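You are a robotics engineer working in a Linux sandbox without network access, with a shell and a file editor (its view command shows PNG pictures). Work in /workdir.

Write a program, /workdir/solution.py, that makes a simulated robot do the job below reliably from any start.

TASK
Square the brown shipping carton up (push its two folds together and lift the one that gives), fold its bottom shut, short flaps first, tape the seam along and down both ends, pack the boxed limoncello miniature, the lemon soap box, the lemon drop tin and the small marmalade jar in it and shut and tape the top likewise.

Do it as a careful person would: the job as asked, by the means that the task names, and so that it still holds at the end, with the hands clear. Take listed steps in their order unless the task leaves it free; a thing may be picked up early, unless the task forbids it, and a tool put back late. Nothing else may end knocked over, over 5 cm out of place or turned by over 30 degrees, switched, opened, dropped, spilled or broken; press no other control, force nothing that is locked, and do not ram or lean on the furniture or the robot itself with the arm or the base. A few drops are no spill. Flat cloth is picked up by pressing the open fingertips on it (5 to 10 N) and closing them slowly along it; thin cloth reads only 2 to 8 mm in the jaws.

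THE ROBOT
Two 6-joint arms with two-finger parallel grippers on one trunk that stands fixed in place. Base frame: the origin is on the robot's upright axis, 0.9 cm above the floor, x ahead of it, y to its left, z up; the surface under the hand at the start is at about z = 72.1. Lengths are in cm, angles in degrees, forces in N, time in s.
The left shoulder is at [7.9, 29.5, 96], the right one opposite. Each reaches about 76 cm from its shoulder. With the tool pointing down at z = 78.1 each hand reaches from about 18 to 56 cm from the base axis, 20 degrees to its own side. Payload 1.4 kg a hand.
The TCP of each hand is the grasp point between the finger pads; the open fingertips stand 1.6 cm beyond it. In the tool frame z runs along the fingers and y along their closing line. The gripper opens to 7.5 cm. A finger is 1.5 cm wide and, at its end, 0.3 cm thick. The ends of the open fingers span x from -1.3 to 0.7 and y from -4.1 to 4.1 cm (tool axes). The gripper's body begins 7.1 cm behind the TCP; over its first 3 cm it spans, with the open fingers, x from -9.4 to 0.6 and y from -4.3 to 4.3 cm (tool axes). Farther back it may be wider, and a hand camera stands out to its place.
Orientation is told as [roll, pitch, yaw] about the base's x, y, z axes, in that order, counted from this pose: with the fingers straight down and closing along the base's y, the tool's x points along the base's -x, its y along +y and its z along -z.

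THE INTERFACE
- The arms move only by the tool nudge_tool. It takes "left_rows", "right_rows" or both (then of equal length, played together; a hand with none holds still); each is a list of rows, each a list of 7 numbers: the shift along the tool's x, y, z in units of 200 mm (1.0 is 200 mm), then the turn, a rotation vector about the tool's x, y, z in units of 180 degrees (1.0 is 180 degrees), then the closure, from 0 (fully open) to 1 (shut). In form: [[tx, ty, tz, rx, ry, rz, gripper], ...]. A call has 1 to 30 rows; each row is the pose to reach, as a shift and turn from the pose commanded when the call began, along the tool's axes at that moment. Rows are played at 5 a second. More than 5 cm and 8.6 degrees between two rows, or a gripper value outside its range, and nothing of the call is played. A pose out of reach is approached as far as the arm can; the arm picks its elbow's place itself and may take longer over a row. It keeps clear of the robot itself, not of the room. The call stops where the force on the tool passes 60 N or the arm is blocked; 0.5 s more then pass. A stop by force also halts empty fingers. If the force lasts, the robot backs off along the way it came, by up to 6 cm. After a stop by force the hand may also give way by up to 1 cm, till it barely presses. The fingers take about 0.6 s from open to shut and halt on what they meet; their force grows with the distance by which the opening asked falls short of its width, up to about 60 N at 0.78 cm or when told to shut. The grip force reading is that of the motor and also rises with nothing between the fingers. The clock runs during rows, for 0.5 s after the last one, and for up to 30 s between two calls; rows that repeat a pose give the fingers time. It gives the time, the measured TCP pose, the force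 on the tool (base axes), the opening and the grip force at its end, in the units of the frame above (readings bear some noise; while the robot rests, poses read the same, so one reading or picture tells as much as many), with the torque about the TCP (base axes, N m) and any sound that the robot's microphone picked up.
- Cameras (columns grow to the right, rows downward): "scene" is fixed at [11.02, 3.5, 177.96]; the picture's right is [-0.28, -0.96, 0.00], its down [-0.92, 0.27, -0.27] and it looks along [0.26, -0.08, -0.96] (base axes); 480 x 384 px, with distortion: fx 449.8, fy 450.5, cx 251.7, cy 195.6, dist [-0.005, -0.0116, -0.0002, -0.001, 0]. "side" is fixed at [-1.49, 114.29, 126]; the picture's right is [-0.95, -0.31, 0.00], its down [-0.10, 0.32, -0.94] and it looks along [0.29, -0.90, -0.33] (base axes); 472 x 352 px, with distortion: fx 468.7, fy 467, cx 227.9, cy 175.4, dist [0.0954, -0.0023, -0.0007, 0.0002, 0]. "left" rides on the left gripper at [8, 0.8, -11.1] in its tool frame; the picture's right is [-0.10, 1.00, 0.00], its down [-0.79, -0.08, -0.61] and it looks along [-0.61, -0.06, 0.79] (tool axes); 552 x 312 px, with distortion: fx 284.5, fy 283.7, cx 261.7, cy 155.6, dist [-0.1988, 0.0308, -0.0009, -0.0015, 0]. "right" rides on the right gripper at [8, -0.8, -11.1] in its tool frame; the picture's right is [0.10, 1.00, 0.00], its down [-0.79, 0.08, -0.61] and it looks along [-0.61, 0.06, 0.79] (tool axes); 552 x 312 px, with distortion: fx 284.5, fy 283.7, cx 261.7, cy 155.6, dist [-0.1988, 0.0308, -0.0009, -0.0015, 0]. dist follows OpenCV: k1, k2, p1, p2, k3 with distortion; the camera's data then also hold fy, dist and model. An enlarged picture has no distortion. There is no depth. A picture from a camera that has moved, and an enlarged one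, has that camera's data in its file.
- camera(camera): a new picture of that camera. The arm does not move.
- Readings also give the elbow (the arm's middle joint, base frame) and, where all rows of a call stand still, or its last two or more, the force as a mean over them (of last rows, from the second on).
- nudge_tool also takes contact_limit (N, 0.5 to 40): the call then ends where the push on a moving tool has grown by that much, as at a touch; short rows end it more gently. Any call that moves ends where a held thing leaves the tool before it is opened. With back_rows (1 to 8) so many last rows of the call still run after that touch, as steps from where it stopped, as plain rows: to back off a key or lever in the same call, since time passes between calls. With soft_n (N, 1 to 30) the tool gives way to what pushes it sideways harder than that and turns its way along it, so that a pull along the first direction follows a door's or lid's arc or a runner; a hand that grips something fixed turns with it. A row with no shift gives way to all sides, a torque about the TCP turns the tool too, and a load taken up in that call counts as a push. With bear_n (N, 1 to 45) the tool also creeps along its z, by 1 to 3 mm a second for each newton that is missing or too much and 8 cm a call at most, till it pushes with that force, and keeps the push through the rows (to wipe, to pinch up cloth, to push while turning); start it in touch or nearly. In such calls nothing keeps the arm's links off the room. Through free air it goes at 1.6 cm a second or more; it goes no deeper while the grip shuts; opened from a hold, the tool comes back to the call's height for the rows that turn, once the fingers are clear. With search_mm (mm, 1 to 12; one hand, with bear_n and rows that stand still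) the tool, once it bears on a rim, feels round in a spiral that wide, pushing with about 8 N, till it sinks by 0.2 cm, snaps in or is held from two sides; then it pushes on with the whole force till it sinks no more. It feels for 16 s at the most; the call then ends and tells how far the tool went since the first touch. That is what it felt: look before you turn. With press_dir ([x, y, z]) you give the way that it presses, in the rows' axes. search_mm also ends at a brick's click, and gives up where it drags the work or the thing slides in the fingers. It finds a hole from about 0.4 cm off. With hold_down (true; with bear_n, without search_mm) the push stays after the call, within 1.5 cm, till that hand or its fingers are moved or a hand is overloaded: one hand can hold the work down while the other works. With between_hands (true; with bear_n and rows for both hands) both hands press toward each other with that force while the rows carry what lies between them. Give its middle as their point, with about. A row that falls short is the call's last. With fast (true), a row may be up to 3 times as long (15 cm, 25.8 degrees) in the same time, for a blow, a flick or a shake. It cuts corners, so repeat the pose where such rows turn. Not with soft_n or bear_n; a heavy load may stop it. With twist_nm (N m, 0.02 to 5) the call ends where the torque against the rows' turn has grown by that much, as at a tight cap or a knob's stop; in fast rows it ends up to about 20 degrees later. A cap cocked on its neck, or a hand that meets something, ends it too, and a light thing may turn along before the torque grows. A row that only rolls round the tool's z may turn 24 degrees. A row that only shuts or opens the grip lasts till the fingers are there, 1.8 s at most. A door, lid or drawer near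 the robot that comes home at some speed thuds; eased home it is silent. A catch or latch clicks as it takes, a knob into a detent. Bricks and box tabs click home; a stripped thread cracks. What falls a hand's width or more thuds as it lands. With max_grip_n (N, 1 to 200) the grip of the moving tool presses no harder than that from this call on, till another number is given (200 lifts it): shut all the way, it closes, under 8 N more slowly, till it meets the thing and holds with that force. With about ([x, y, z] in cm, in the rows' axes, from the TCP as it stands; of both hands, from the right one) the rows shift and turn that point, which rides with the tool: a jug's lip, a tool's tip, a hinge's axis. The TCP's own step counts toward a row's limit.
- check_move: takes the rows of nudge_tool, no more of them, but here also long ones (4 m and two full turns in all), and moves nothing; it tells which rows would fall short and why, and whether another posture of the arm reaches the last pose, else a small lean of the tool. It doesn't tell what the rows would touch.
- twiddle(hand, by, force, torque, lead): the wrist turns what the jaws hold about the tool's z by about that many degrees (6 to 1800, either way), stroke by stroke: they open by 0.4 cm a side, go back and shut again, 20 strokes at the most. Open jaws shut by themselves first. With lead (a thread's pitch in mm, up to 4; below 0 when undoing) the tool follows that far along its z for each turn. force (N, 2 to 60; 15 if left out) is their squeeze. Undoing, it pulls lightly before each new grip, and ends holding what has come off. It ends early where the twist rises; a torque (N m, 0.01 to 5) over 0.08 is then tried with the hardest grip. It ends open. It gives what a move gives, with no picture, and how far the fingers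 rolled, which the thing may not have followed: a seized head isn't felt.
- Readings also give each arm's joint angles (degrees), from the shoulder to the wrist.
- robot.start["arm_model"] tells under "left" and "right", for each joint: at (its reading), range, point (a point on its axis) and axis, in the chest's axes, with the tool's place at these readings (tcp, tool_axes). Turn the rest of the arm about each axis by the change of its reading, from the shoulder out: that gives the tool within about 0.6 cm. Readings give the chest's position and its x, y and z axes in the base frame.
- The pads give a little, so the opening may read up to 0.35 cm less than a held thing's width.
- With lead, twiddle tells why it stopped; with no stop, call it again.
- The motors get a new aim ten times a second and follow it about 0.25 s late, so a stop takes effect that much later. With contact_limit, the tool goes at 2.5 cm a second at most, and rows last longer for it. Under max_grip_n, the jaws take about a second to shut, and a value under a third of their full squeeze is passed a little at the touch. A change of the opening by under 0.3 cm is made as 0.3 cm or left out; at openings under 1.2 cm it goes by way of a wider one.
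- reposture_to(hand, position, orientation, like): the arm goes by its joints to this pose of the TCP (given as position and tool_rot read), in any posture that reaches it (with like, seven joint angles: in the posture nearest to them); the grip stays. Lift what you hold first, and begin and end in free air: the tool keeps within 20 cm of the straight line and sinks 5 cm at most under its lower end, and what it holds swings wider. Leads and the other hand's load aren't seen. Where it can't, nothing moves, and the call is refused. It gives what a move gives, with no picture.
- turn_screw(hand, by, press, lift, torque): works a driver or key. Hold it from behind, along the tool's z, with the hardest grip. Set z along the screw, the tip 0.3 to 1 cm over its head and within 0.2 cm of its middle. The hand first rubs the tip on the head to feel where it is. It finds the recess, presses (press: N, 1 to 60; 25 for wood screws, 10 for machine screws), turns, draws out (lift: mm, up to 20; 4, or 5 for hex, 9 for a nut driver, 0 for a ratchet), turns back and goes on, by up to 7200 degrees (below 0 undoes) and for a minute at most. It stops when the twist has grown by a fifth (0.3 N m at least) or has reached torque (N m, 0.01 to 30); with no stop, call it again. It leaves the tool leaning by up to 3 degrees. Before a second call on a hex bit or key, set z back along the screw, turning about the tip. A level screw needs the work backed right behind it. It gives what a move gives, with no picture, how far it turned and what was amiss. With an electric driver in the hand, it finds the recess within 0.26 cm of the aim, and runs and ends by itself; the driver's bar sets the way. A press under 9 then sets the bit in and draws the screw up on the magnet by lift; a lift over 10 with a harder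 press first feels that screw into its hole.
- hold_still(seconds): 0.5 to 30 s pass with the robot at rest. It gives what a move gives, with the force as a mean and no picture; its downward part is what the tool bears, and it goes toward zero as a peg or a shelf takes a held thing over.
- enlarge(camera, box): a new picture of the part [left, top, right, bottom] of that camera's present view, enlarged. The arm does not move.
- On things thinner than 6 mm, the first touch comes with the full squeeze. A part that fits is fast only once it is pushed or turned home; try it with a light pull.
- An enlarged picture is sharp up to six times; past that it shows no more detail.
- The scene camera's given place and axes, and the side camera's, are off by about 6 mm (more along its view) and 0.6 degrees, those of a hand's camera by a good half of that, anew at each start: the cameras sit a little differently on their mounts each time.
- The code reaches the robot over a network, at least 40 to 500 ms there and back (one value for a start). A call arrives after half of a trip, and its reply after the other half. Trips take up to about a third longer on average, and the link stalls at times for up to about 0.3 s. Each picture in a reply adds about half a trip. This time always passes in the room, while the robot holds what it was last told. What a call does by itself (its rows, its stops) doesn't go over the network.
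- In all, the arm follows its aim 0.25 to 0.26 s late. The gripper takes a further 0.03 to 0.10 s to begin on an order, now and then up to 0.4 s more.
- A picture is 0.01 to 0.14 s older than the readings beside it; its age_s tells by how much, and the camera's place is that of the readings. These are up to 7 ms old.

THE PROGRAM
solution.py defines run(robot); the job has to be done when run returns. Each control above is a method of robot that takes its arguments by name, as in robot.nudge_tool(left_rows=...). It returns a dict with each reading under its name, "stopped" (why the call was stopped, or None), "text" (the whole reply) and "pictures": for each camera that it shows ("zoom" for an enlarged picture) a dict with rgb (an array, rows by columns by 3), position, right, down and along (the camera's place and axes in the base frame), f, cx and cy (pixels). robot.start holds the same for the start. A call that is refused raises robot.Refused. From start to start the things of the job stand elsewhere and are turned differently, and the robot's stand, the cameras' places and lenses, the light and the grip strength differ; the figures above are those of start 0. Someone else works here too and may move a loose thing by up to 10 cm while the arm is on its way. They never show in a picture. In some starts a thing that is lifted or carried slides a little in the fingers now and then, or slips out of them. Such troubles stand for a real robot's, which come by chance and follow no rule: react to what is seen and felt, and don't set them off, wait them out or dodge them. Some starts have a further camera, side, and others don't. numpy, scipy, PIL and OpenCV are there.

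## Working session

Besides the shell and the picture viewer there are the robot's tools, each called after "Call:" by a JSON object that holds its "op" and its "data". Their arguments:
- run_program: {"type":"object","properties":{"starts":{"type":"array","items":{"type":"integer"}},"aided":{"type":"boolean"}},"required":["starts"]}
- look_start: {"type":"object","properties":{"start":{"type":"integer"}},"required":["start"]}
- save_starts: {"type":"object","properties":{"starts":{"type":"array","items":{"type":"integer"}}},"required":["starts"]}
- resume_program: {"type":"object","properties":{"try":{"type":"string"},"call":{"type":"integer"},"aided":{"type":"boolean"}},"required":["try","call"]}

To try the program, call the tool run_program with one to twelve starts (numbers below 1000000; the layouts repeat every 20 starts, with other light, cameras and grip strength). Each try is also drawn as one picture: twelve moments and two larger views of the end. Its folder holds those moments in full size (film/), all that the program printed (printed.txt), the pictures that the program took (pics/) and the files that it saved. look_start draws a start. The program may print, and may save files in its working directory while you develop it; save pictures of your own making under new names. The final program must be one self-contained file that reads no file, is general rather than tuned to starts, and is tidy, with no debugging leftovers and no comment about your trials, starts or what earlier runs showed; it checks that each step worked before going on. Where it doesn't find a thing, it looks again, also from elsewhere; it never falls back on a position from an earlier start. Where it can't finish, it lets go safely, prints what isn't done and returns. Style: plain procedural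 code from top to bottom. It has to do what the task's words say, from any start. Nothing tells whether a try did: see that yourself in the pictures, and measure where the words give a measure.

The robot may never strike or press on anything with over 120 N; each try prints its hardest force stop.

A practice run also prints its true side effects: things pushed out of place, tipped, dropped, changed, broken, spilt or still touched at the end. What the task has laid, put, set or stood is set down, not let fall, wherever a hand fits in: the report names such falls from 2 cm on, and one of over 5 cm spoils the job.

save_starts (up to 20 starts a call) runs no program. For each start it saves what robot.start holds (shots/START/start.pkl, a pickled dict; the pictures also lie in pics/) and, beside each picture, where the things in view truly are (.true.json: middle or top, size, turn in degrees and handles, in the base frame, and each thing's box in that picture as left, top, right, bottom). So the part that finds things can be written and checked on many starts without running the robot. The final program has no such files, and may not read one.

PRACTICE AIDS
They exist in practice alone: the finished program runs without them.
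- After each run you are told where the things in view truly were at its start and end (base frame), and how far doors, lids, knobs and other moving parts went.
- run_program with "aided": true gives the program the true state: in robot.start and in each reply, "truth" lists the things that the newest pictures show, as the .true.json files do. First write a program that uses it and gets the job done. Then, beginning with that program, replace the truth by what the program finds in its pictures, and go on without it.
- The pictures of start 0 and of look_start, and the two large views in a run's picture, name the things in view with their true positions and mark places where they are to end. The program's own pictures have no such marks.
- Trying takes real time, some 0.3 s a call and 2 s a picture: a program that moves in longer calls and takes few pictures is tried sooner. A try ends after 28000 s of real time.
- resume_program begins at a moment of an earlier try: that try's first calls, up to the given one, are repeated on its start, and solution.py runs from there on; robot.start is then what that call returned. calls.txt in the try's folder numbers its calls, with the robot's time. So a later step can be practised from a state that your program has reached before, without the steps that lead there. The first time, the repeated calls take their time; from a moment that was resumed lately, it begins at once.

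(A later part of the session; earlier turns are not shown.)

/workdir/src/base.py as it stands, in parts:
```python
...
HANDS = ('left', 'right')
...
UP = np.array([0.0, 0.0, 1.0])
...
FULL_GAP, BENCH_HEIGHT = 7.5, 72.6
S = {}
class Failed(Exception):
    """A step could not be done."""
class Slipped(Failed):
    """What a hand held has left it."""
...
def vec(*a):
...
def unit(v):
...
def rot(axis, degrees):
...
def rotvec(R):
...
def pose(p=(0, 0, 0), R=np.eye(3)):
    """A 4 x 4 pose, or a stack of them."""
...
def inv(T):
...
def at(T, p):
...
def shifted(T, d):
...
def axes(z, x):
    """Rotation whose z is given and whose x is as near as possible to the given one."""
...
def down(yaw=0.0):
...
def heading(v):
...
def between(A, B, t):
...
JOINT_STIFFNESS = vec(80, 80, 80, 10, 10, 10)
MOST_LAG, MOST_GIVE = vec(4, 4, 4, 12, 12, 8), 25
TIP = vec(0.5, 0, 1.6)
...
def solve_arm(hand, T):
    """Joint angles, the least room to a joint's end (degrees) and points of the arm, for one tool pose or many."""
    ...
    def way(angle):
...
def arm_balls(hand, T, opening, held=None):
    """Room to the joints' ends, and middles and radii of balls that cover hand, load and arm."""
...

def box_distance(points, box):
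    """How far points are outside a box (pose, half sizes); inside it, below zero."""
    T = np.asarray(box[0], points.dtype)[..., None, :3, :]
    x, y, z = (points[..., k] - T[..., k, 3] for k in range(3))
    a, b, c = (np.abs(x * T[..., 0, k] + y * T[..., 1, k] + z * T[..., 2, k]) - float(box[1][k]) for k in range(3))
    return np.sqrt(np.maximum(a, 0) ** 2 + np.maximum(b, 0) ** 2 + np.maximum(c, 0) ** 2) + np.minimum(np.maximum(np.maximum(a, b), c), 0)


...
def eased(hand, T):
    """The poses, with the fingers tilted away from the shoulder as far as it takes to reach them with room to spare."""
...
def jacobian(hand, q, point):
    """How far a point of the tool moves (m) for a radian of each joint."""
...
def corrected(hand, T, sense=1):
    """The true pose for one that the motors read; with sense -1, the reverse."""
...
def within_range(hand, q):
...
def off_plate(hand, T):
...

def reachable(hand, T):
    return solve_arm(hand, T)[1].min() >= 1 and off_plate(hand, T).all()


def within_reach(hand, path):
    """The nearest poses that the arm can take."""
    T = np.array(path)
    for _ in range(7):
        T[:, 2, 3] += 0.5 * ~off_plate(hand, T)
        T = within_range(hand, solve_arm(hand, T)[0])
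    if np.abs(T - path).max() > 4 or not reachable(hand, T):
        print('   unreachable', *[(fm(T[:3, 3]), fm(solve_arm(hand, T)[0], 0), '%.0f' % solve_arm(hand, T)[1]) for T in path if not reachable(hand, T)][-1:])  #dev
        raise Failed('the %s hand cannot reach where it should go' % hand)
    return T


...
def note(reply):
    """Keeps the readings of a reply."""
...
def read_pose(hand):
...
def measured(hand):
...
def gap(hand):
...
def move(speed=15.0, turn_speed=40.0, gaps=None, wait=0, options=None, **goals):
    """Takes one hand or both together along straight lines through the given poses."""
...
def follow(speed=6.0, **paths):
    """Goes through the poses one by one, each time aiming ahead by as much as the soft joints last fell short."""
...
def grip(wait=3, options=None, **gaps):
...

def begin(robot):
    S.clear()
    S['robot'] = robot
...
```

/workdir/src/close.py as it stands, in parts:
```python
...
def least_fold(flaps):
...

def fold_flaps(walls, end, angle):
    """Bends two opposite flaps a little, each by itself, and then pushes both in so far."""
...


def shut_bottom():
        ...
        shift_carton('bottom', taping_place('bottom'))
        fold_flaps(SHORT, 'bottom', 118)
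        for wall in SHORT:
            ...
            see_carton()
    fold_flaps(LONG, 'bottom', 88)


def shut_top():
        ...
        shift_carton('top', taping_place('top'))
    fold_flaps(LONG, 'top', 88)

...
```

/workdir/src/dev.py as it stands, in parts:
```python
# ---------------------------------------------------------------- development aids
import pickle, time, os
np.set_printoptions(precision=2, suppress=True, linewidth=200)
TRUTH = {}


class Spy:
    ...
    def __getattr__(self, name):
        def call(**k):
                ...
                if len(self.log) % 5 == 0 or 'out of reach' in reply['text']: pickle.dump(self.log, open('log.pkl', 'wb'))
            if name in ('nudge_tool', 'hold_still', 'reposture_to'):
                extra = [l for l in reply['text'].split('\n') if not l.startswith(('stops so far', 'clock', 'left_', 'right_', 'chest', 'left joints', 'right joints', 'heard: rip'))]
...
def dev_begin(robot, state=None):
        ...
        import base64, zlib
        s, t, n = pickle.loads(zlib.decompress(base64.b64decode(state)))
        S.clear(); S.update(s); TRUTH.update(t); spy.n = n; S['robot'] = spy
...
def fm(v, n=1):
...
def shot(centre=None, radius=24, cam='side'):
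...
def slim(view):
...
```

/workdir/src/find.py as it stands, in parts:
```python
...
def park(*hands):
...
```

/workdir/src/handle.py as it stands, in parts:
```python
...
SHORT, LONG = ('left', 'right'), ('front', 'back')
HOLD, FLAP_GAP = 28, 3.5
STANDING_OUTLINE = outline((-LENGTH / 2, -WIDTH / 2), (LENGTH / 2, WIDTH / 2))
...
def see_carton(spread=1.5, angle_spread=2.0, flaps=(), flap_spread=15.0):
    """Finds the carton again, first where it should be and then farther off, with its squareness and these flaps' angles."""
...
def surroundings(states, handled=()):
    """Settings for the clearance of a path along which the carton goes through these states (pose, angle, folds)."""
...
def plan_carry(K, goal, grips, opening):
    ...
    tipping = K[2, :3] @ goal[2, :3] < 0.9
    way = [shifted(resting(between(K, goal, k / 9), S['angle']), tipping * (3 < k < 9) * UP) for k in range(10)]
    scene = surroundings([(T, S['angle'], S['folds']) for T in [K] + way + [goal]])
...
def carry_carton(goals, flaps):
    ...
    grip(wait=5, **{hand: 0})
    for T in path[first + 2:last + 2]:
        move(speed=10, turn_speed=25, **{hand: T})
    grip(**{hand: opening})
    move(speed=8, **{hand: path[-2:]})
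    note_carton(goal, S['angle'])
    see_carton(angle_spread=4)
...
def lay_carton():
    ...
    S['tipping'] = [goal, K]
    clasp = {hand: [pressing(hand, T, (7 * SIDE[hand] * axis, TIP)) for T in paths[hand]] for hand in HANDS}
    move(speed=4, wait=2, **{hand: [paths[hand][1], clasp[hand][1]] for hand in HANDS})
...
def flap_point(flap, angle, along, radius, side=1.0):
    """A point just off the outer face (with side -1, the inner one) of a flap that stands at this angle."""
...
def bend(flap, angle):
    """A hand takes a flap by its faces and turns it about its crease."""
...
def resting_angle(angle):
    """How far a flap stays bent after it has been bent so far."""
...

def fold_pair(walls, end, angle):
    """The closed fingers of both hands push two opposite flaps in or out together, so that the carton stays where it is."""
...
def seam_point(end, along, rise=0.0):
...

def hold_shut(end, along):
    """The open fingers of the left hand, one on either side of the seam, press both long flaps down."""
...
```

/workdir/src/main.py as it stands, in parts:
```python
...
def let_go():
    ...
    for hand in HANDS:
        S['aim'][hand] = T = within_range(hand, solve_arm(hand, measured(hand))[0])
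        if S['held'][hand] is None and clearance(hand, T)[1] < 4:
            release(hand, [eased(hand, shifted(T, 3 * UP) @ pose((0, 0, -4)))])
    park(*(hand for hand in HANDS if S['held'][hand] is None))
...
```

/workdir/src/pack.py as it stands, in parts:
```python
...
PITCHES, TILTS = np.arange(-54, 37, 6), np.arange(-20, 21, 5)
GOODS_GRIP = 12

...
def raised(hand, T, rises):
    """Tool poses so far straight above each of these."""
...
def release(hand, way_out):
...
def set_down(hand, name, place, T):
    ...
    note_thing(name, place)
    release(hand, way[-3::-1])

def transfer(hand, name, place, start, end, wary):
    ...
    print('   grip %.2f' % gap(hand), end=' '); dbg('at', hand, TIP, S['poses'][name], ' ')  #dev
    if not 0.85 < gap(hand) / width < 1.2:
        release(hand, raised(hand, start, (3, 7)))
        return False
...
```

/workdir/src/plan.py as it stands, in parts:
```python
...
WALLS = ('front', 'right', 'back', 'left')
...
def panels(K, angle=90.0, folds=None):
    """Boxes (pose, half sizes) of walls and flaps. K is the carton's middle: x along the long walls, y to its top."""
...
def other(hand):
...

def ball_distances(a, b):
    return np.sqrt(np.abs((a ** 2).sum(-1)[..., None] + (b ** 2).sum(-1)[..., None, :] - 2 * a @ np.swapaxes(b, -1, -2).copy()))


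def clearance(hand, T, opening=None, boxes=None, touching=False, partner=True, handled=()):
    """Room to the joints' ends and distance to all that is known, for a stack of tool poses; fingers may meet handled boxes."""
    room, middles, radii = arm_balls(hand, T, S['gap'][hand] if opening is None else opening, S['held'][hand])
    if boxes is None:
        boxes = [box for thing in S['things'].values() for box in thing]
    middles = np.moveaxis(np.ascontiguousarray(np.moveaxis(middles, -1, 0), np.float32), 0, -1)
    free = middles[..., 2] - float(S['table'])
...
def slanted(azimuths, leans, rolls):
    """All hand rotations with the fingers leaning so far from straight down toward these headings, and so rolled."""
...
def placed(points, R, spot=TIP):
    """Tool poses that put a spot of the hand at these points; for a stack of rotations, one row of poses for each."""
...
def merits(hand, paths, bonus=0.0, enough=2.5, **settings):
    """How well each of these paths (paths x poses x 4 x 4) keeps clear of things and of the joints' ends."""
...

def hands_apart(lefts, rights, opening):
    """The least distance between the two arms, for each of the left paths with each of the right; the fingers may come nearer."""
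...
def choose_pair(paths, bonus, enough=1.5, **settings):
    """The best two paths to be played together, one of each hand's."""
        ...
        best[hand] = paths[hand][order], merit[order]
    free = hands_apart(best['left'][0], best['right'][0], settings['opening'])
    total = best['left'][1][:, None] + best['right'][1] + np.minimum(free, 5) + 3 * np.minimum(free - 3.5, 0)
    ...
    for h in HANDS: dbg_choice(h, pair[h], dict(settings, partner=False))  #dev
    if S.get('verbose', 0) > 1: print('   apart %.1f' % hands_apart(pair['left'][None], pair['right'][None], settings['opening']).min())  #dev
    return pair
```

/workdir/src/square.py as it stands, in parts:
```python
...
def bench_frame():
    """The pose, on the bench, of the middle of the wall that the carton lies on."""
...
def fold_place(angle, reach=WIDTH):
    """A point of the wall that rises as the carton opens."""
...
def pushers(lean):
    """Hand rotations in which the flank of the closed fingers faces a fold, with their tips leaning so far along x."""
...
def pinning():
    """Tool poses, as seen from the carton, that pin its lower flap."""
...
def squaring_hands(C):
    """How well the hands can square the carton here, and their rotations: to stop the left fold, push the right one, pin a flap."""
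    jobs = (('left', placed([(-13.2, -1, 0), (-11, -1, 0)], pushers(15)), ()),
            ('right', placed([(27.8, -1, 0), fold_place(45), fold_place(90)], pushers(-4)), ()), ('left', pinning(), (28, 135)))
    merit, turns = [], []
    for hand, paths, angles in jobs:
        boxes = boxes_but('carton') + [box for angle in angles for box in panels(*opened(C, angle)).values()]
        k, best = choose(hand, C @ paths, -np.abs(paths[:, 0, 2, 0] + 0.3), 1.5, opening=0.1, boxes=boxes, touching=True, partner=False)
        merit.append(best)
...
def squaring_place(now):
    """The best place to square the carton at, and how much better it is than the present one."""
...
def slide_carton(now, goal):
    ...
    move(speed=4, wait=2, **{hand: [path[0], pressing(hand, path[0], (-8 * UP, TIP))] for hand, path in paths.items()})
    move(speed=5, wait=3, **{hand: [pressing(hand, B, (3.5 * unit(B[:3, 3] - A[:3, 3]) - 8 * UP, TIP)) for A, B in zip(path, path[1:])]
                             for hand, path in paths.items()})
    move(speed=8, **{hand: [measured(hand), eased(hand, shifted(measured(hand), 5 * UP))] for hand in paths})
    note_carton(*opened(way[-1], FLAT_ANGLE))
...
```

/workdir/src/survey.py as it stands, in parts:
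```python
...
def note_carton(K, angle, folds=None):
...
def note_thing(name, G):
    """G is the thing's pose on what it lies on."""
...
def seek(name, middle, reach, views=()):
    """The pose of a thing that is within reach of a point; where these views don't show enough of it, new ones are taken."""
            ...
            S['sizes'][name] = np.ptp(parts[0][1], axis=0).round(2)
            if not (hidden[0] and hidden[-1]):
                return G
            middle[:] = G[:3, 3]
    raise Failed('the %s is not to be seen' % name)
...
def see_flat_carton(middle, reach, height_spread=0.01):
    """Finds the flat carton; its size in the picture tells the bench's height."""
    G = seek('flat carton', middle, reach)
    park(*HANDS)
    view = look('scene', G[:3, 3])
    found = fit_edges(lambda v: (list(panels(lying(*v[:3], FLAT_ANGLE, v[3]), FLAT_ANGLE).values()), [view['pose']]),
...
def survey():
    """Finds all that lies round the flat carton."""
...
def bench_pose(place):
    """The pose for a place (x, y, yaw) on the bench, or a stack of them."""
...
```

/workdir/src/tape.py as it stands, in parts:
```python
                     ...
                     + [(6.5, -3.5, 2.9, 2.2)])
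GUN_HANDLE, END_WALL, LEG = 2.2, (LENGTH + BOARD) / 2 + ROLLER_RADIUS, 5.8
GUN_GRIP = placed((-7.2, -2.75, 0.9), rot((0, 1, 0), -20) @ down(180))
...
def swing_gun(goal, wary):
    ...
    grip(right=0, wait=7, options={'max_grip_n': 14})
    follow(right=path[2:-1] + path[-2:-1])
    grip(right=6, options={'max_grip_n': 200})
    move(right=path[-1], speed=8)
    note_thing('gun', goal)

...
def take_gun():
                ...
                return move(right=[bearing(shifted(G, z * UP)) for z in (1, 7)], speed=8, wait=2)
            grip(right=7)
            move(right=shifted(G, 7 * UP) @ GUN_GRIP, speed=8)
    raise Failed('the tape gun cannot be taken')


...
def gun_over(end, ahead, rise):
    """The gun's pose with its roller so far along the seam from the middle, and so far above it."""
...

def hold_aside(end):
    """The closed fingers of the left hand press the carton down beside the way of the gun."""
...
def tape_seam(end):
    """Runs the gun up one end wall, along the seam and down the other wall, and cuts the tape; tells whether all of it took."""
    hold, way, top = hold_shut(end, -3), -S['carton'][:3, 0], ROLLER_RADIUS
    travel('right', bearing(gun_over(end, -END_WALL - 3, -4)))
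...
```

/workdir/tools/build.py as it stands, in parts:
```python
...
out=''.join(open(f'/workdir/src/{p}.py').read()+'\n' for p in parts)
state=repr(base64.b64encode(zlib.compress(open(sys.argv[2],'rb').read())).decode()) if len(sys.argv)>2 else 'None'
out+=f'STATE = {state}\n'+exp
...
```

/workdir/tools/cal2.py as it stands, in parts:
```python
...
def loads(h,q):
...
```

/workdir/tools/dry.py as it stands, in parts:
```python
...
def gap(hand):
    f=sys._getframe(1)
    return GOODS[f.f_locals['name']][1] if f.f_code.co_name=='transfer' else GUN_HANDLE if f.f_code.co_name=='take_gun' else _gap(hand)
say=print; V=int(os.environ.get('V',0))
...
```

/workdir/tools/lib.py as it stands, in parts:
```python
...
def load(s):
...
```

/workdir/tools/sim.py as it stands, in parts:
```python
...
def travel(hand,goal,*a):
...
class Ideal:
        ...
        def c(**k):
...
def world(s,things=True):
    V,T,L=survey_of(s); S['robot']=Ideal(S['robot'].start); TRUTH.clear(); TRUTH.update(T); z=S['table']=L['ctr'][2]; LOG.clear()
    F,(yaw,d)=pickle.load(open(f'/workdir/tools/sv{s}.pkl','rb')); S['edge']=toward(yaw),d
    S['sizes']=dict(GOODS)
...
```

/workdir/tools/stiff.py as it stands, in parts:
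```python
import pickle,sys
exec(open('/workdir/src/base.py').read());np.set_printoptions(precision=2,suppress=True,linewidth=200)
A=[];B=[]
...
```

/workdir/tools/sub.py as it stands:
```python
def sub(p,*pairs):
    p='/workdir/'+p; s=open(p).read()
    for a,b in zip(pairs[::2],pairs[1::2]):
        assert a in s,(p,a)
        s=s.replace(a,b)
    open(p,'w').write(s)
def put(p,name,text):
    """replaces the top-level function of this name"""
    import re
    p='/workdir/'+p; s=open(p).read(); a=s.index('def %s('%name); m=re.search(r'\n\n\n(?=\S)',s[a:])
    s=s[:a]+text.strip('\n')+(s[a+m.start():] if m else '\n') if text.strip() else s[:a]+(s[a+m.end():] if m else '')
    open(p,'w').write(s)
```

```bash
cd /workdir && cat > /tmp/e.py <<'EOF'
import sys; sys.path.insert(0,'/workdir/tools')
from sub import sub, put
# ---- base
put('src/base.py','reachable','''def reachable(hand, T):
    return (solve_arm(hand, T)[1] >= 1) & off_plate(hand, T)''')
sub('src/base.py',"or not reachable(hand, T):\n        print","or not reachable(hand, T).all():\n        print")
put('src/base.py','pressing','''def utmost(hand, T, *pushes):
    """The aim under which the soft arm, held at T, exerts as much as it can of these (force, point of the tool) pairs; and that share."""
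    q = solve_arm(hand, T)[0]
    give = np.degrees(sum(jacobian(hand, q, point) @ push for push, point in pushes) / JOINT_STIFFNESS)
    share = MOST_GIVE / np.maximum(np.abs(give).max(-1), MOST_GIVE)
    while True:
        aim = within_range(hand, q + share[..., None] * give)
        too_much = (share > 0) & ~reachable(hand, aim)
        if not too_much.any():
            return aim, share
        share = np.maximum(share - 0.1 * too_much, 0)


def pressing(hand, T, *pushes):
    return utmost(hand, T, *pushes)[0]''')
put('src/base.py','play','''def take_bearings(hand):
    """Makes the pose that a hand is in its commanded pose."""
    try:
        note(S['robot'].reposture_to(hand=hand, position=S['reading'][hand + '_position'], orientation=S['reading'][hand + '_tool_rot']))
    except S['robot'].Refused as refusal:
        print('The', hand, 'arm stays as it is:', refusal)


def play(paths, gaps=None, **options):
    """Plays tool poses (base frame, five a second)."""
    count = max(len(p) for p in paths.values())
    gaps = {hand: (gaps or {}).get(hand, S['gap'][hand]) for hand in paths}
    paths = {hand: within_reach(hand, path)[np.minimum(np.arange(count), len(path) - 1)] for hand, path in paths.items()}
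    for first in range(0, count, 30):
        aims, rows = {hand: path[first:first + 30] for hand, path in paths.items()}, {}
        for hand, aim in aims.items():
            steps = inv(S['sent'][hand]) @ corrected(hand, aim, -1)
            closure = np.full(len(aim), np.clip(1 - gaps[hand] / FULL_GAP, 0, 1))
            rows[hand + '_rows'] = np.column_stack([steps[:, :3, 3] / 20, rotvec(steps[:, :3, :3]) / 180, closure]).tolist()
        if arms_apart(*(aims.get(hand, S['aim'][hand]) for hand in HANDS)).min() < 8 and falls_short(S['robot'].check_move(**rows)):
            raise Failed('the arms would meet')
        for hand, aim in aims.items():
            S['aim'][hand], S['sent'][hand], S['gap'][hand] = aim[-1], corrected(hand, aim[-1], -1), gaps[hand]
        reply = note(S['robot'].nudge_tool(**rows, **options))
        if reply['stopped'] or falls_short(reply):
            for hand in paths:
                S['aim'][hand], S['sent'][hand] = measured(hand), read_pose(hand)
                if not reply['stopped']:
                    take_bearings(hand)
            if 'left the tool' not in reply['text']:
                raise Failed('a hand met something')
            if any(S['held'][hand] is not None for hand in paths):
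                raise Slipped('a thing slipped out of the fingers')
            return move(4, 20, wait=2, **{hand: path[-1] for hand, path in paths.items()})''')
sub('src/base.py',"def take_bearings(hand):",'''def falls_short(reply):
    return 'short by' in reply['text'] or 'out of reach' in reply['text']


def take_bearings(hand):''',
"def box_distance(points, box):",'''def ball_distances(a, b):
    return np.sqrt(np.abs((a ** 2).sum(-1)[..., None] + (b ** 2).sum(-1)[..., None, :] - 2 * a @ np.swapaxes(b, -1, -2).copy()))


def arms_apart(left, right):
    (_, ours, radii), (_, theirs, _) = arm_balls('left', left, S['gap']['left']), arm_balls('right', right, S['gap']['right'])
    return (ball_distances(ours, theirs) - radii - radii[:, None]).min((-2, -1))


def box_distance(points, box):''',
"def begin(robot):",'''def release(hand, opening, way_out):
    """Lets the arm go slack, so that it won't jump, then opens the jaws and draws the hand away."""
    move(speed=6, **{hand: between(S['aim'][hand], measured(hand), 0.8)})
    grip(options={'max_grip_n': 200}, **{hand: min(opening, FULL_GAP)})
    S['held'][hand] = None
    move(speed=8, **{hand: list(way_out)})


def begin(robot):''')
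put('src/plan.py','ball_distances','')
sub('src/plan.py',"def hands_apart(","def pairs_apart(","free = hands_apart(","free = pairs_apart(","hands_apart(pair['left'][None], pair['right'][None], settings['opening']).min()","arms_apart(*pair.values()).min()")
# ---- survey
sub('src/survey.py',"            if not (hidden[0] and hidden[-1]):\n                return G","            if not (hidden[0] and hidden[-1]):\n                park(*HANDS)\n                return G",
 "    G = seek('flat carton', middle, reach)\n    park(*HANDS)\n","    G = seek('flat carton', middle, reach)\n")
# ---- pack
put('src/pack.py','release','')
sub('src/pack.py',"release(hand, way[-3::-1])","release(hand, gap(hand) + 1.2, way[-3::-1])","release(hand, raised(hand, start, (3, 7)))","release(hand, FULL_GAP, raised(hand, start, (3, 7)))",
 "GOODS_GRIP = 12","GRIPS = {'limoncello': 7.5, 'soap box': 7.5, 'jar': 12, 'tin': 12}","GOODS_GRIP","GRIPS[name]","0.85 < gap(hand) / width < 1.2","0.8 < gap(hand) / width < 1.2")
sub('src/main.py',"release(hand, [eased","release(hand, gap(hand) + 2, [eased","S['aim'][hand] = T = within_range(hand, solve_arm(hand, measured(hand))[0])","T = measured(hand)")
# ---- carrying
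sub('src/handle.py',"tipping * (3 < k < 9) * UP)","(3 * tipping < k < 9) * (1.6 - 0.8 * tipping) * UP)",
"""    for T in path[first + 2:last + 2]:
        move(speed=10, turn_speed=25, **{hand: T})
    grip(**{hand: opening})
    move(speed=8, **{hand: path[-2:]})
""","""    follow(8, **{hand: path[first + 2:10] + path[9:last + 2]})
    release(hand, opening, path[-2:])
""")
put('src/handle.py','fold_pair','''def push_flaps(walls, end, angle, propped=None):
    """The closed fingers of both hands push two opposite flaps in or out, or one of them while the other's wall is propped."""
    walls, sense = dict(zip(HANDS, sorted(walls, key=lambda wall: -panels(S['carton'])[wall][0][1, 3]))), np.sign(angle)
    now = {hand: S['folds'].get((wall, end), 0.0) for hand, wall in walls.items()}
    flaps = {hand: (wall, end) for hand, wall in walls.items() if wall != propped}

    def points(hand, first, last, count, side=sense):
        if hand not in flaps:
            return [flap_point((propped, end), 0, 0, -2, side * (1 if count > 1 else 5))] * count
        return [flap_point(flaps[hand], a, 0, np.interp(a, (-10, 10, 60, 95), (4.8, 5.8, 5.8, 4.8)), side) for a in np.linspace(first, last, count)]

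    states = [(S['carton'], S['angle'], {**S['folds'], **{flap: now[hand] + t * (angle - now[hand]) for hand, flap in flaps.items()}})
              for t in (0, *np.linspace(0, 1, 6))]
    turns = slanted(range(0, 360, 15), (8, 16, 24, 32, 40, 48, 56, 64), range(0, 360, 20))
    paths = {hand: placed(points(hand, now[hand] - 22 * sense, 0, 1) + points(hand, now[hand], angle, 6), turns) for hand in HANDS}
    paths = choose_pair(paths, dict.fromkeys(HANDS, -2 * turns[:, 2, 2]), opening=0.1, touching=True, **surroundings(states, flaps.values()))
    for hand in HANDS:
        travel(hand, paths[hand][0], 0.1)
    count, push, k = 5 + int(max(abs(angle - now[hand]) for hand in flaps) / 9), dict.fromkeys(flaps, 0.0), 0
    ways, behind = ({hand: points(hand, now[hand] - 10 * sense, angle, count, side) for hand in HANDS} for side in (sense, 0))
    while k < count + 2:
        i = min(k, count - 1)
        ahead = {hand: unit(behind[hand][i] - ways[hand][i]) for hand in flaps}
        forces = {hand: push[hand] * ahead[hand] if hand in flaps else push[other(hand)] * ahead[other(hand)] * (-1, -1, 0) for hand in HANDS}
        move(speed=6, **{hand: pressing(hand, placed(ways[hand][i], paths[hand][0, :3, :3]), (forces[hand], TIP)) for hand in HANDS})
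        short = {hand: (ways[hand][i] - at(measured(hand), TIP)) @ ahead[hand] for hand in flaps}
        k += all(short[hand] < 0.7 or push[hand] == MOST_PUSH for hand in flaps)
        push = {hand: np.clip(push[hand] + 2.5 * short[hand], 0, MOST_PUSH) for hand in flaps}
    shot(seam_point(end, 0, 3), 16); S['did'] = 'pair %s' % fm(list(push.values()), 0)  #dev
    move(speed=8, **{hand: list(placed(points(hand, angle, resting_angle(angle) - 20 * sense, 8), paths[hand][0, :3, :3]))
                     if hand in flaps else paths[hand][0] for hand in HANDS})
    note_carton(S['carton'], S['angle'], {**S['folds'], **dict.fromkeys(flaps.values(), resting_angle(angle))})
    park(*HANDS)''')
sub('src/handle.py',"HOLD, FLAP_GAP = 28, 3.5","MOST_PUSH, FLAP_GAP = 16, 3.5")
put('src/handle.py','hold_shut','')
s=open('src/handle.py').read().rstrip('\n')+'\n'; open('src/handle.py','w').write(s)
sub('src/pack.py',"fold_pair(","push_flaps(")
put('src/close.py','fold_flaps','''def fold_short_flaps(end, angle):
    """Bends the two flaps a little, each by itself, and then pushes both in so far."""
    flaps = [(wall, end) for wall in SHORT]
    for _ in range(5):
        if least_fold(flaps) > resting_angle(angle) - 13:
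            return
        upright = [flap for flap in flaps if least_fold([flap]) < 13]
        for flap in upright:
            bend(flap, 60)
        if not upright:
            push_flaps(SHORT, end, angle)
        see_carton(flaps=flaps)
    raise Failed('the short %s flaps do not stay folded' % end)


def fold_long_flaps(end):
    for _ in range(6):
        wall, propped = sorted(LONG, key=lambda w: least_fold([(w, end)]))
        if least_fold([(wall, end)]) > 38:
            return
        push_flaps(LONG, end, 88, propped)
        see_carton(flaps=[(wall, end), (propped, end)])
    raise Failed('the long %s flaps do not stay folded' % end)''')
sub('src/close.py',"fold_flaps(SHORT, ","fold_short_flaps(","fold_flaps(LONG, 'bottom', 88)","fold_long_flaps('bottom')","fold_flaps(LONG, 'top', 88)","fold_long_flaps('top')")
# ---- tape
put('src/tape.py','hold_aside','''def best_hold(end, holds, bonus, stations, opening):
    """Of these poses, the one in which the left hand presses best while the gun passes these stations."""
    mates = np.array([gun_over(end, *station) @ GUN_GRIP for station in stations])
    shut = (S['carton'], S['angle'], {**S['folds'], **{(wall, end): 90 for wall in WALLS}})
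    merit = merits('left', holds[:, None].repeat(len(mates), 1), bonus, opening=opening, touching=True, partner=mates, **surroundings([shut]))
    best = np.argsort(-merit)[:400]
    aims, share = utmost('left', holds[best], (-HOLD * UP, TIP))
    k = np.argmax(merit[best] + 3 * share + np.minimum(arms_apart(aims[:, None], mates).min(1) - 7, 0))
    if S.get('verbose'): print('   hold %.1f share %.2f aim %.1f real %.1f' % (merit[best[k]] - bonus[best[k]], share[k], arms_apart(aims[k], mates).min(), 3 + clearance('left', holds[[best[k]] * len(mates)], opening, [], partner=mates)[1].min()), fm(solve_arm('left', holds[best[k]])[0], 0))  #dev
    return holds[best[k]], shut


def hold_shut(end):
    """The open fingers of the left hand, one on either side of the seam, press both long flaps down."""
    K = S['carton']
    turns = np.array([rot(UP, spin) @ rot(K[:3, 2], lean) @ axes(-UP, side * K[:3, 0]) for side in (1, -1) for lean in range(-50, 51, 5)
                      for spin in (0, -12, 12)])
    holds = placed([seam_point(end, along, 0.2) for along in (-3, -4.5)], turns).reshape(-1, 4, 4)
    bonus = -2 * holds[:, 2, 2] - np.abs(holds[:, :3, 1] @ K[:3, 0]) + np.tile((0.3, 0), len(turns))
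    T, shut = best_hold(end, holds, bonus, [(-END_WALL, 1.2), (-7, 1.2)], FULL_GAP)
    travel('left', eased('left', shifted(T, 9 * UP)), FULL_GAP)
    move(speed=4, left=eased('left', shifted(T, 4 * UP)))
    for push in (7, 14, 21, HOLD):
        height = np.clip(at(measured('left'), TIP)[2] - at(T, TIP)[2] - 2, 0, 2)
        move(speed=5, wait=1, left=pressing('left', shifted(T, height * UP), (-push * UP, TIP)))
    note_carton(*shut)
    return T


def hold_aside(end):
    """The closed fingers of the left hand press the carton down beside the way of the gun."""
    spots = [seam_point(end, along) + 6 * np.cross(UP, S['carton'][:3, 0]) for along in (-5, -2, 1, 4)]
    holds = placed(spots, slanted(range(-170, -49, 8), range(20, 69, 8), range(0, 360, 15))).reshape(-1, 4, 4)
    T = best_hold(end, holds, -2 * holds[:, 2, 2], ((-7, 1.2), (-3, 1.2), (2, 1.2), (7, 1.2), (12, 1.2), (12.5, -5)), 0.1)[0]
    travel('left', eased('left', shifted(T, 3 * UP)), 0.1)
    move(left=[T] + [pressing('left', T, (-push * UP, TIP)) for push in (8, HOLD)], speed=5, wait=2)
    return T''')
sub('src/tape.py',"hold_shut(end, -3)","hold_shut(end)","GUN_HANDLE, END_WALL, LEG = 2.2,","GUN_HANDLE, HOLD, END_WALL, LEG = 2.2, 28,",
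"""    follow(right=path[2:-1] + path[-2:-1])
    grip(right=6, options={'max_grip_n': 200})
    move(right=path[-1], speed=8)
""","""    rise = (measured('right')[2, 3] - path[1][2, 3]) * UP
    if abs(gap('right') - GUN_HANDLE) < 0.6 and rise[2] < 2:
        follow(right=[shifted(T, rise + UP) for T in path[1:-1] + path[-2:-1]] + [shifted(path[-2], rise)])
        note_thing('gun', goal)
    release('right', 6, [eased('right', shifted(measured('right'), 6 * UP))])
""","    release('right', 6, [eased('right', shifted(measured('right'), 6 * UP))])\n    note_thing('gun', goal)\n","    release('right', 6, [eased('right', shifted(measured('right'), 6 * UP))])\n",
"""    grip(right=7)
    move(right=shifted(G, 7 * UP) @ GUN_GRIP, speed=8)
    S['held']['right'] = None
""","""    release('right', 7, [shifted(G, 7 * UP) @ GUN_GRIP])
""","""            grip(right=7)
            move(right=shifted(G, 7 * UP) @ GUN_GRIP, speed=8)
""","""            release('right', 7, [shifted(G, 7 * UP) @ GUN_GRIP])
""")
# ---- many checkpoints in one build
sub('tools/build.py',"state=repr(base64.b64encode(zlib.compress(open(sys.argv[2],'rb').read())).decode()) if len(sys.argv)>2 else 'None'",
 "import pickle\ndef slim(f):\n    s,t,n=pickle.load(open('/workdir/runs/'+f+'.pkl','rb')); s['reading']={'clock':s['reading']['clock']}; print(f,'call',n); return pickle.dumps((s,t,n))\nstate=repr([base64.b64encode(zlib.compress(slim(f))).decode() for f in sys.argv[2:]])")
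sub('src/dev.py',"s, t, n = pickle.loads(zlib.decompress(base64.b64decode(state)))","s, t, n = min((pickle.loads(zlib.decompress(base64.b64decode(x))) for x in state), key=lambda c: abs(c[0]['reading']['clock'] - robot.start['clock']))",
 "if name in ('nudge_tool', 'hold_still', 'reposture_to'):","if name == 'check_move' and (falls_short(reply) or not S.get('checked')): S['checked'] = 1; print('   check', reply['text'][:300].replace('\\n', ' | '))\n            if name in ('nudge_tool', 'hold_still', 'reposture_to'):")
EOF
python3 /tmp/e.py && sed -i "s/f.f_code.co_name=='take_gun'/f.f_code.co_name in ('take_gun','swing_gun')/" tools/dry.py && cat tools/sim.py | head -30; grep -rh "check_move" runs/0[0-3]*/printed.txt | head -3; grep -rl "fall short\|would" runs/00*/printed.txt | head -2 | xargs grep -h -m3 "row" | cut -c1-250
```

```text
"""stand-in world for planning tests: exec after lib.py"""
import inspect as _i
LOG=[]
def _who():
    f=sys._getframe(2)
    while f.f_code.co_name in('choose','choose_pair','best_hand','<dictcomp>','<listcomp>'): f=f.f_back
    return f.f_code.co_name
def dbg_choice(hand,path,settings):
    room,free=clearance(hand,path,**settings); CAND.append((_who(),hand,free.min(),room.min(),path[0]))
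CAND=[]
_travel=travel
def travel(hand,goal,*a):
    c=[(sum(apart(goal,x[4]))-0.01*min(x[2],x[3]/6),x) for x in CAND if x[1]==hand]
    if c and min(k for k,x in c)<20:
        LOG.append(min(c,key=lambda k:k[0])[1][:4]); CAND[:]=[x for x in CAND if x[1]!=hand and x[0] in('fold_pair','lay_carton','bend_over')]
    _travel(hand,goal,*a)
class Ideal:
    def __init__(s,st): s.start=st; s.n=0
    def __getattr__(s,n):
        def c(**k):
            s.n+=1; r=dict(s.start); r['text']='clock'; r['heard']='rip'+' snap'*(sys._getframe(3).f_locals.get('tilt',0)>0)
            for h in HANDS:
                T=S['sent'][h]; r[h+'_position']=list(T[:3,3]); r[h+'_tool_rot']=list(Rotation.from_matrix(T[:3,:3]@FINGERS_DOWN).as_euler('xyz',degrees=True)); r[h+'_finger_gap']=S['gap'][h]
            return r
        return c
def nothing(*a,**k): return ''
shot=true_carton=checkpoint=fl=dbg=look=nothing
def see_carton(*a,**k): return S['carton']
def see_flat_carton(*a,**k): park(*HANDS)
def seek(name,*a,**k): return S['poses'][name]
[{'name': 'brown shipping carton', 'centre': [37.1, -18.7, 72.6], 'size': [22.0, 10.1, 0.4], 'yaw': -70.0, 'tilt': 0, 'foot_top_z': [72.4, 72.7]}, {'name': 'boxed limoncello miniature', 'centre': [50.4, 20.4, 75.1], 'size': [11.5, 3.8, 3.8], 'yaw': -
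{'stopped': None, 'text': 'right hand would fall short: row 1 (row 1: joint 4 at its end (1 is at the shoulder); short by 55.1 cm and 0.0 degrees; no clear posture reaches the last pose from here)', 'right hand would fall short': 'row 1 (row 1: joint
```

```bash
cd /workdir && cat > /tmp/e.py <<'EOF'
import sys; sys.path.insert(0,'/workdir/tools')
from sub import sub, put
sub('src/base.py'," or 'out of reach' in reply['text']","")
sub('src/square.py',"""    jobs = (('left', placed([(-13.2, -1, 0), (-11, -1, 0)], pushers(15)), ()),
            ('right', placed([(27.8, -1, 0), fold_place(45), fold_place(90)], pushers(-4)), ()), ('left', pinning(), (28, 135)))
    merit, turns = [], []
    for hand, paths, angles in jobs:
""","""    jobs = (('left', placed([(-11, -1, 0), (-13.2, -1, 0)], pushers(15)), (24, 0, -7), ()),
            ('right', placed([(25, -1, 0.5), (27.8, -1, 0), fold_place(45), fold_place(90)], pushers(-4)), (-24, 0, 0), ()),
            ('left', pinning(), (0, 0, 0), (28, 135)))
    merit, turns = [], []
    for hand, paths, push, angles in jobs:
        bonus = 8 * (utmost(hand, C @ paths[:, 0], (C[:3, :3] @ push, TIP))[1] - 1) if any(push) else 0
""","C @ paths, -np.abs(paths[:, 0, 2, 0] + 0.3), 1.5","C @ paths, bonus - np.abs(paths[:, 0, 2, 0] + 0.3), 1.5",
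"""    move(speed=5, wait=3, **{hand: [pressing(hand, B, (3.5 * unit(B[:3, 3] - A[:3, 3]) - 8 * UP, TIP)) for A, B in zip(path, path[1:])]
                             for hand, path in paths.items()})
""","""    pulls = {hand: 3 * unit(path[1, :3, 3] - path[0, :3, 3]) for hand, path in paths.items()}
    for k in (1, 2, 3, 4, 5, 6, 6, 6):
        move(speed=5, **{hand: pressing(hand, path[k], (pulls[hand] - 7 * UP, TIP)) for hand, path in paths.items()})
        pulls = {hand: np.clip(pulls[hand] + (path[k] - measured(hand))[:3, 3] * (1.2, 1.2, 0), -9, 9) for hand, path in paths.items()}
""")
sub('tools/sim.py',"'fold_pair'","'push_flaps'")
EOF
python3 /tmp/e.py; cat > /tmp/a.py <<'EOF'
import os
os.environ['PARTS']='base plan see spot find survey square handle tape close pack main dev'
exec(open('/workdir/tools/lib.py').read()); exec(open('/workdir/tools/sim.py').read())
for s in (0,1,2,12,13,18,9):
    world(s); S['verbose']=0; C=bench_frame(); t=time.time(); p=squaring_place(vec(*C[:2,3],heading(C[:3,0])))[0]; C=bench_pose(p); m,(a,b,_)=squaring_hands(C)
    print(s,fm(p,0),fm(m),'%.1fs'%(time.time()-t),'%.2f %.2f'%(utmost('left',C@placed((-11,-1,0),a),(C[:3,:3]@(24,0,-7),TIP))[1],utmost('right',C@placed((25,-1,0.5),b),(C[:3,:3]@(-24,0,0),TIP))[1]))
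EOF
python3 /tmp/a.py; (V=1 python3 tools/dry.py 3 13 | grep "hold\|^[0-9(]" & V=1 python3 tools/dry.py 18 1 | grep "hold\|^[0-9(]" > /tmp/o2; wait; cat /tmp/o2) | cut -c1-200
```

```text
0 (46 -12 -110) (1.9 2.0 1.7) 1.6s 1.00 1.00
1 (44 -32 -116) (1.2 2.0 1.8) 1.4s 1.00 1.00
2 (44 -28 -116) (1.5 1.9 1.8) 1.4s 1.00 1.00
12 (42 -30 -104) (1.6 2.0 0.9) 1.5s 1.00 1.00
13 (44 -28 -98) (1.7 1.9 1.0) 1.6s 1.00 1.00
18 (44 -18 -92) (1.9 1.8 1.1) 1.8s 1.00 1.00
9 (44 -12 -110) (1.9 1.9 1.4) 1.7s 1.00 1.00
(44 -16 -53) 8.5/32     carry r 1.9 0-9 to (44 -16 -53)
   hold 2.8 share 1.00 aim 14.4 real 5.4 (50 35 80 20 87 -3)
   hold 1.8 share 1.00 aim 4.4 real 4.6 (29 41 86 4 36 -4)
(46 -18 -53) 3.5/30     carry r 2.4 0-9 to (46 -18 -53)
   hold 2.8 share 1.00 aim 15.9 real 5.4 (49 47 78 11 87 -3)
   hold 2.4 share 1.00 aim 4.7 real 5.0 (30 57 69 13 42 4)
3 25s 665 bend_over.r(1.7,7) 
(39 -26 -58) 4.4/24     carry r 2.0 0-9 to (39 -26 -58)
   hold 3.0 share 0.95 aim 17.1 real 6.7 (60 45 68 17 91 1)
   hold 2.3 share 1.00 aim 7.1 real 5.3 (41 56 55 26 43 7)
(44 -29 -60) 2.5/16     carry r 2.4 0-9 to (44 -29 -60)
   hold 2.7 share 0.95 aim 19.4 real 6.9 (56 65 49 17 87 -2)
   hold 1.3 share 1.00 aim 6.6 real 4.3 (39 71 52 0 44 20)
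13 24s 630 plan_carry.r(0.9,5) lay_carton.r(0.0,5) push_flaps.l(0.3,7) 
(41 -19 -53) 7.5/28     carry r 2.0 0-9 to (41 -19 -53)
   hold 3.0 share 0.95 aim 15.9 real 6.7 (55 34 87 10 91 1)
   hold 2.0 share 1.00 aim 6.7 real 4.9 (33 50 66 28 38 13)
(43 -19 -56) 1.3/27     carry r 2.4 0-9 to (43 -19 -56)
   hold 2.8 share 1.00 aim 15.6 real 5.4 (52 45 82 8 87 -3)
   hold 2.0 share 1.00 aim 5.3 real 4.6 (32 53 81 1 32 -25)
18 23s 598 plan_carry.r(1.4,5) 
(39 -23 -57) 5.8/24     carry r 2.0 0-9 to (39 -23 -57)
   hold 3.0 share 0.95 aim 16.3 real 6.7 (58 38 77 15 91 1)
   hold 2.4 share 1.00 aim 6.8 real 5.5 (38 50 64 26 42 4)
(39 -25 -62) 1.1/21     carry r 2.4 0-9 to (39 -25 -62)
   hold 2.8 share 1.00 aim 16.3 real 5.4 (58 50 70 15 87 -3)
   hold 2.2 share 1.00 aim 4.7 real 4.9 (40 60 62 16 43 6)
1 23s 629 lay_carton.r(0.1,5) bend_over.r(0.8,4) 
```

```bash
cd /workdir && ls && wc -l src/*.py && cat tools/build.py && cat exp/all.py
```

```text
exp
pics
runs
shots
solution.py
src
start0
tools
view
   390 src/base.py
    87 src/close.py
   218 src/dev.py
   109 src/find.py
   311 src/handle.py
    68 src/main.py
   169 src/pack.py
   159 src/plan.py
   191 src/see.py
    94 src/spot.py
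   171 src/square.py
   155 src/survey.py
   184 src/tape.py
  2306 total
"""build.py exp/x.py [checkpoint.pkl]: solution.py = library + experiment"""
import sys,base64,zlib,re
exp=open(sys.argv[1]).read()
m=re.match(r'#use (.*)',exp)
parts=m.group(1).split() if m else ['base','dev']
out=''.join(open(f'/workdir/src/{p}.py').read()+'\n' for p in parts)
import pickle
def slim(f):
    s,t,n=pickle.load(open('/workdir/runs/'+f+'.pkl','rb')); s['reading']={'clock':s['reading']['clock']}; print(f,'call',n); return pickle.dumps((s,t,n))
state=repr([base64.b64encode(zlib.compress(slim(f))).decode() for f in sys.argv[2:]])
out+=f'STATE = {state}\n'+exp
compile(out,'solution.py','exec')
open('/workdir/solution.py','w').write(out)
#use base plan see spot find survey square handle tape close pack main dev
whole_job = run
def run(robot):
    import sys, contextlib
    with open('log.txt', 'w', buffering=1) as f, contextlib.redirect_stdout(f):
        try: whole_job(robot)
        except Exception as e: print('CRASH', repr(e), whence(e))
    lines = open('log.txt').read().split('\n')
    print('\n'.join(l[:150] for l in lines if l.startswith(('Trouble', 'CRASH', 'Not done', 'The carton'))))
```

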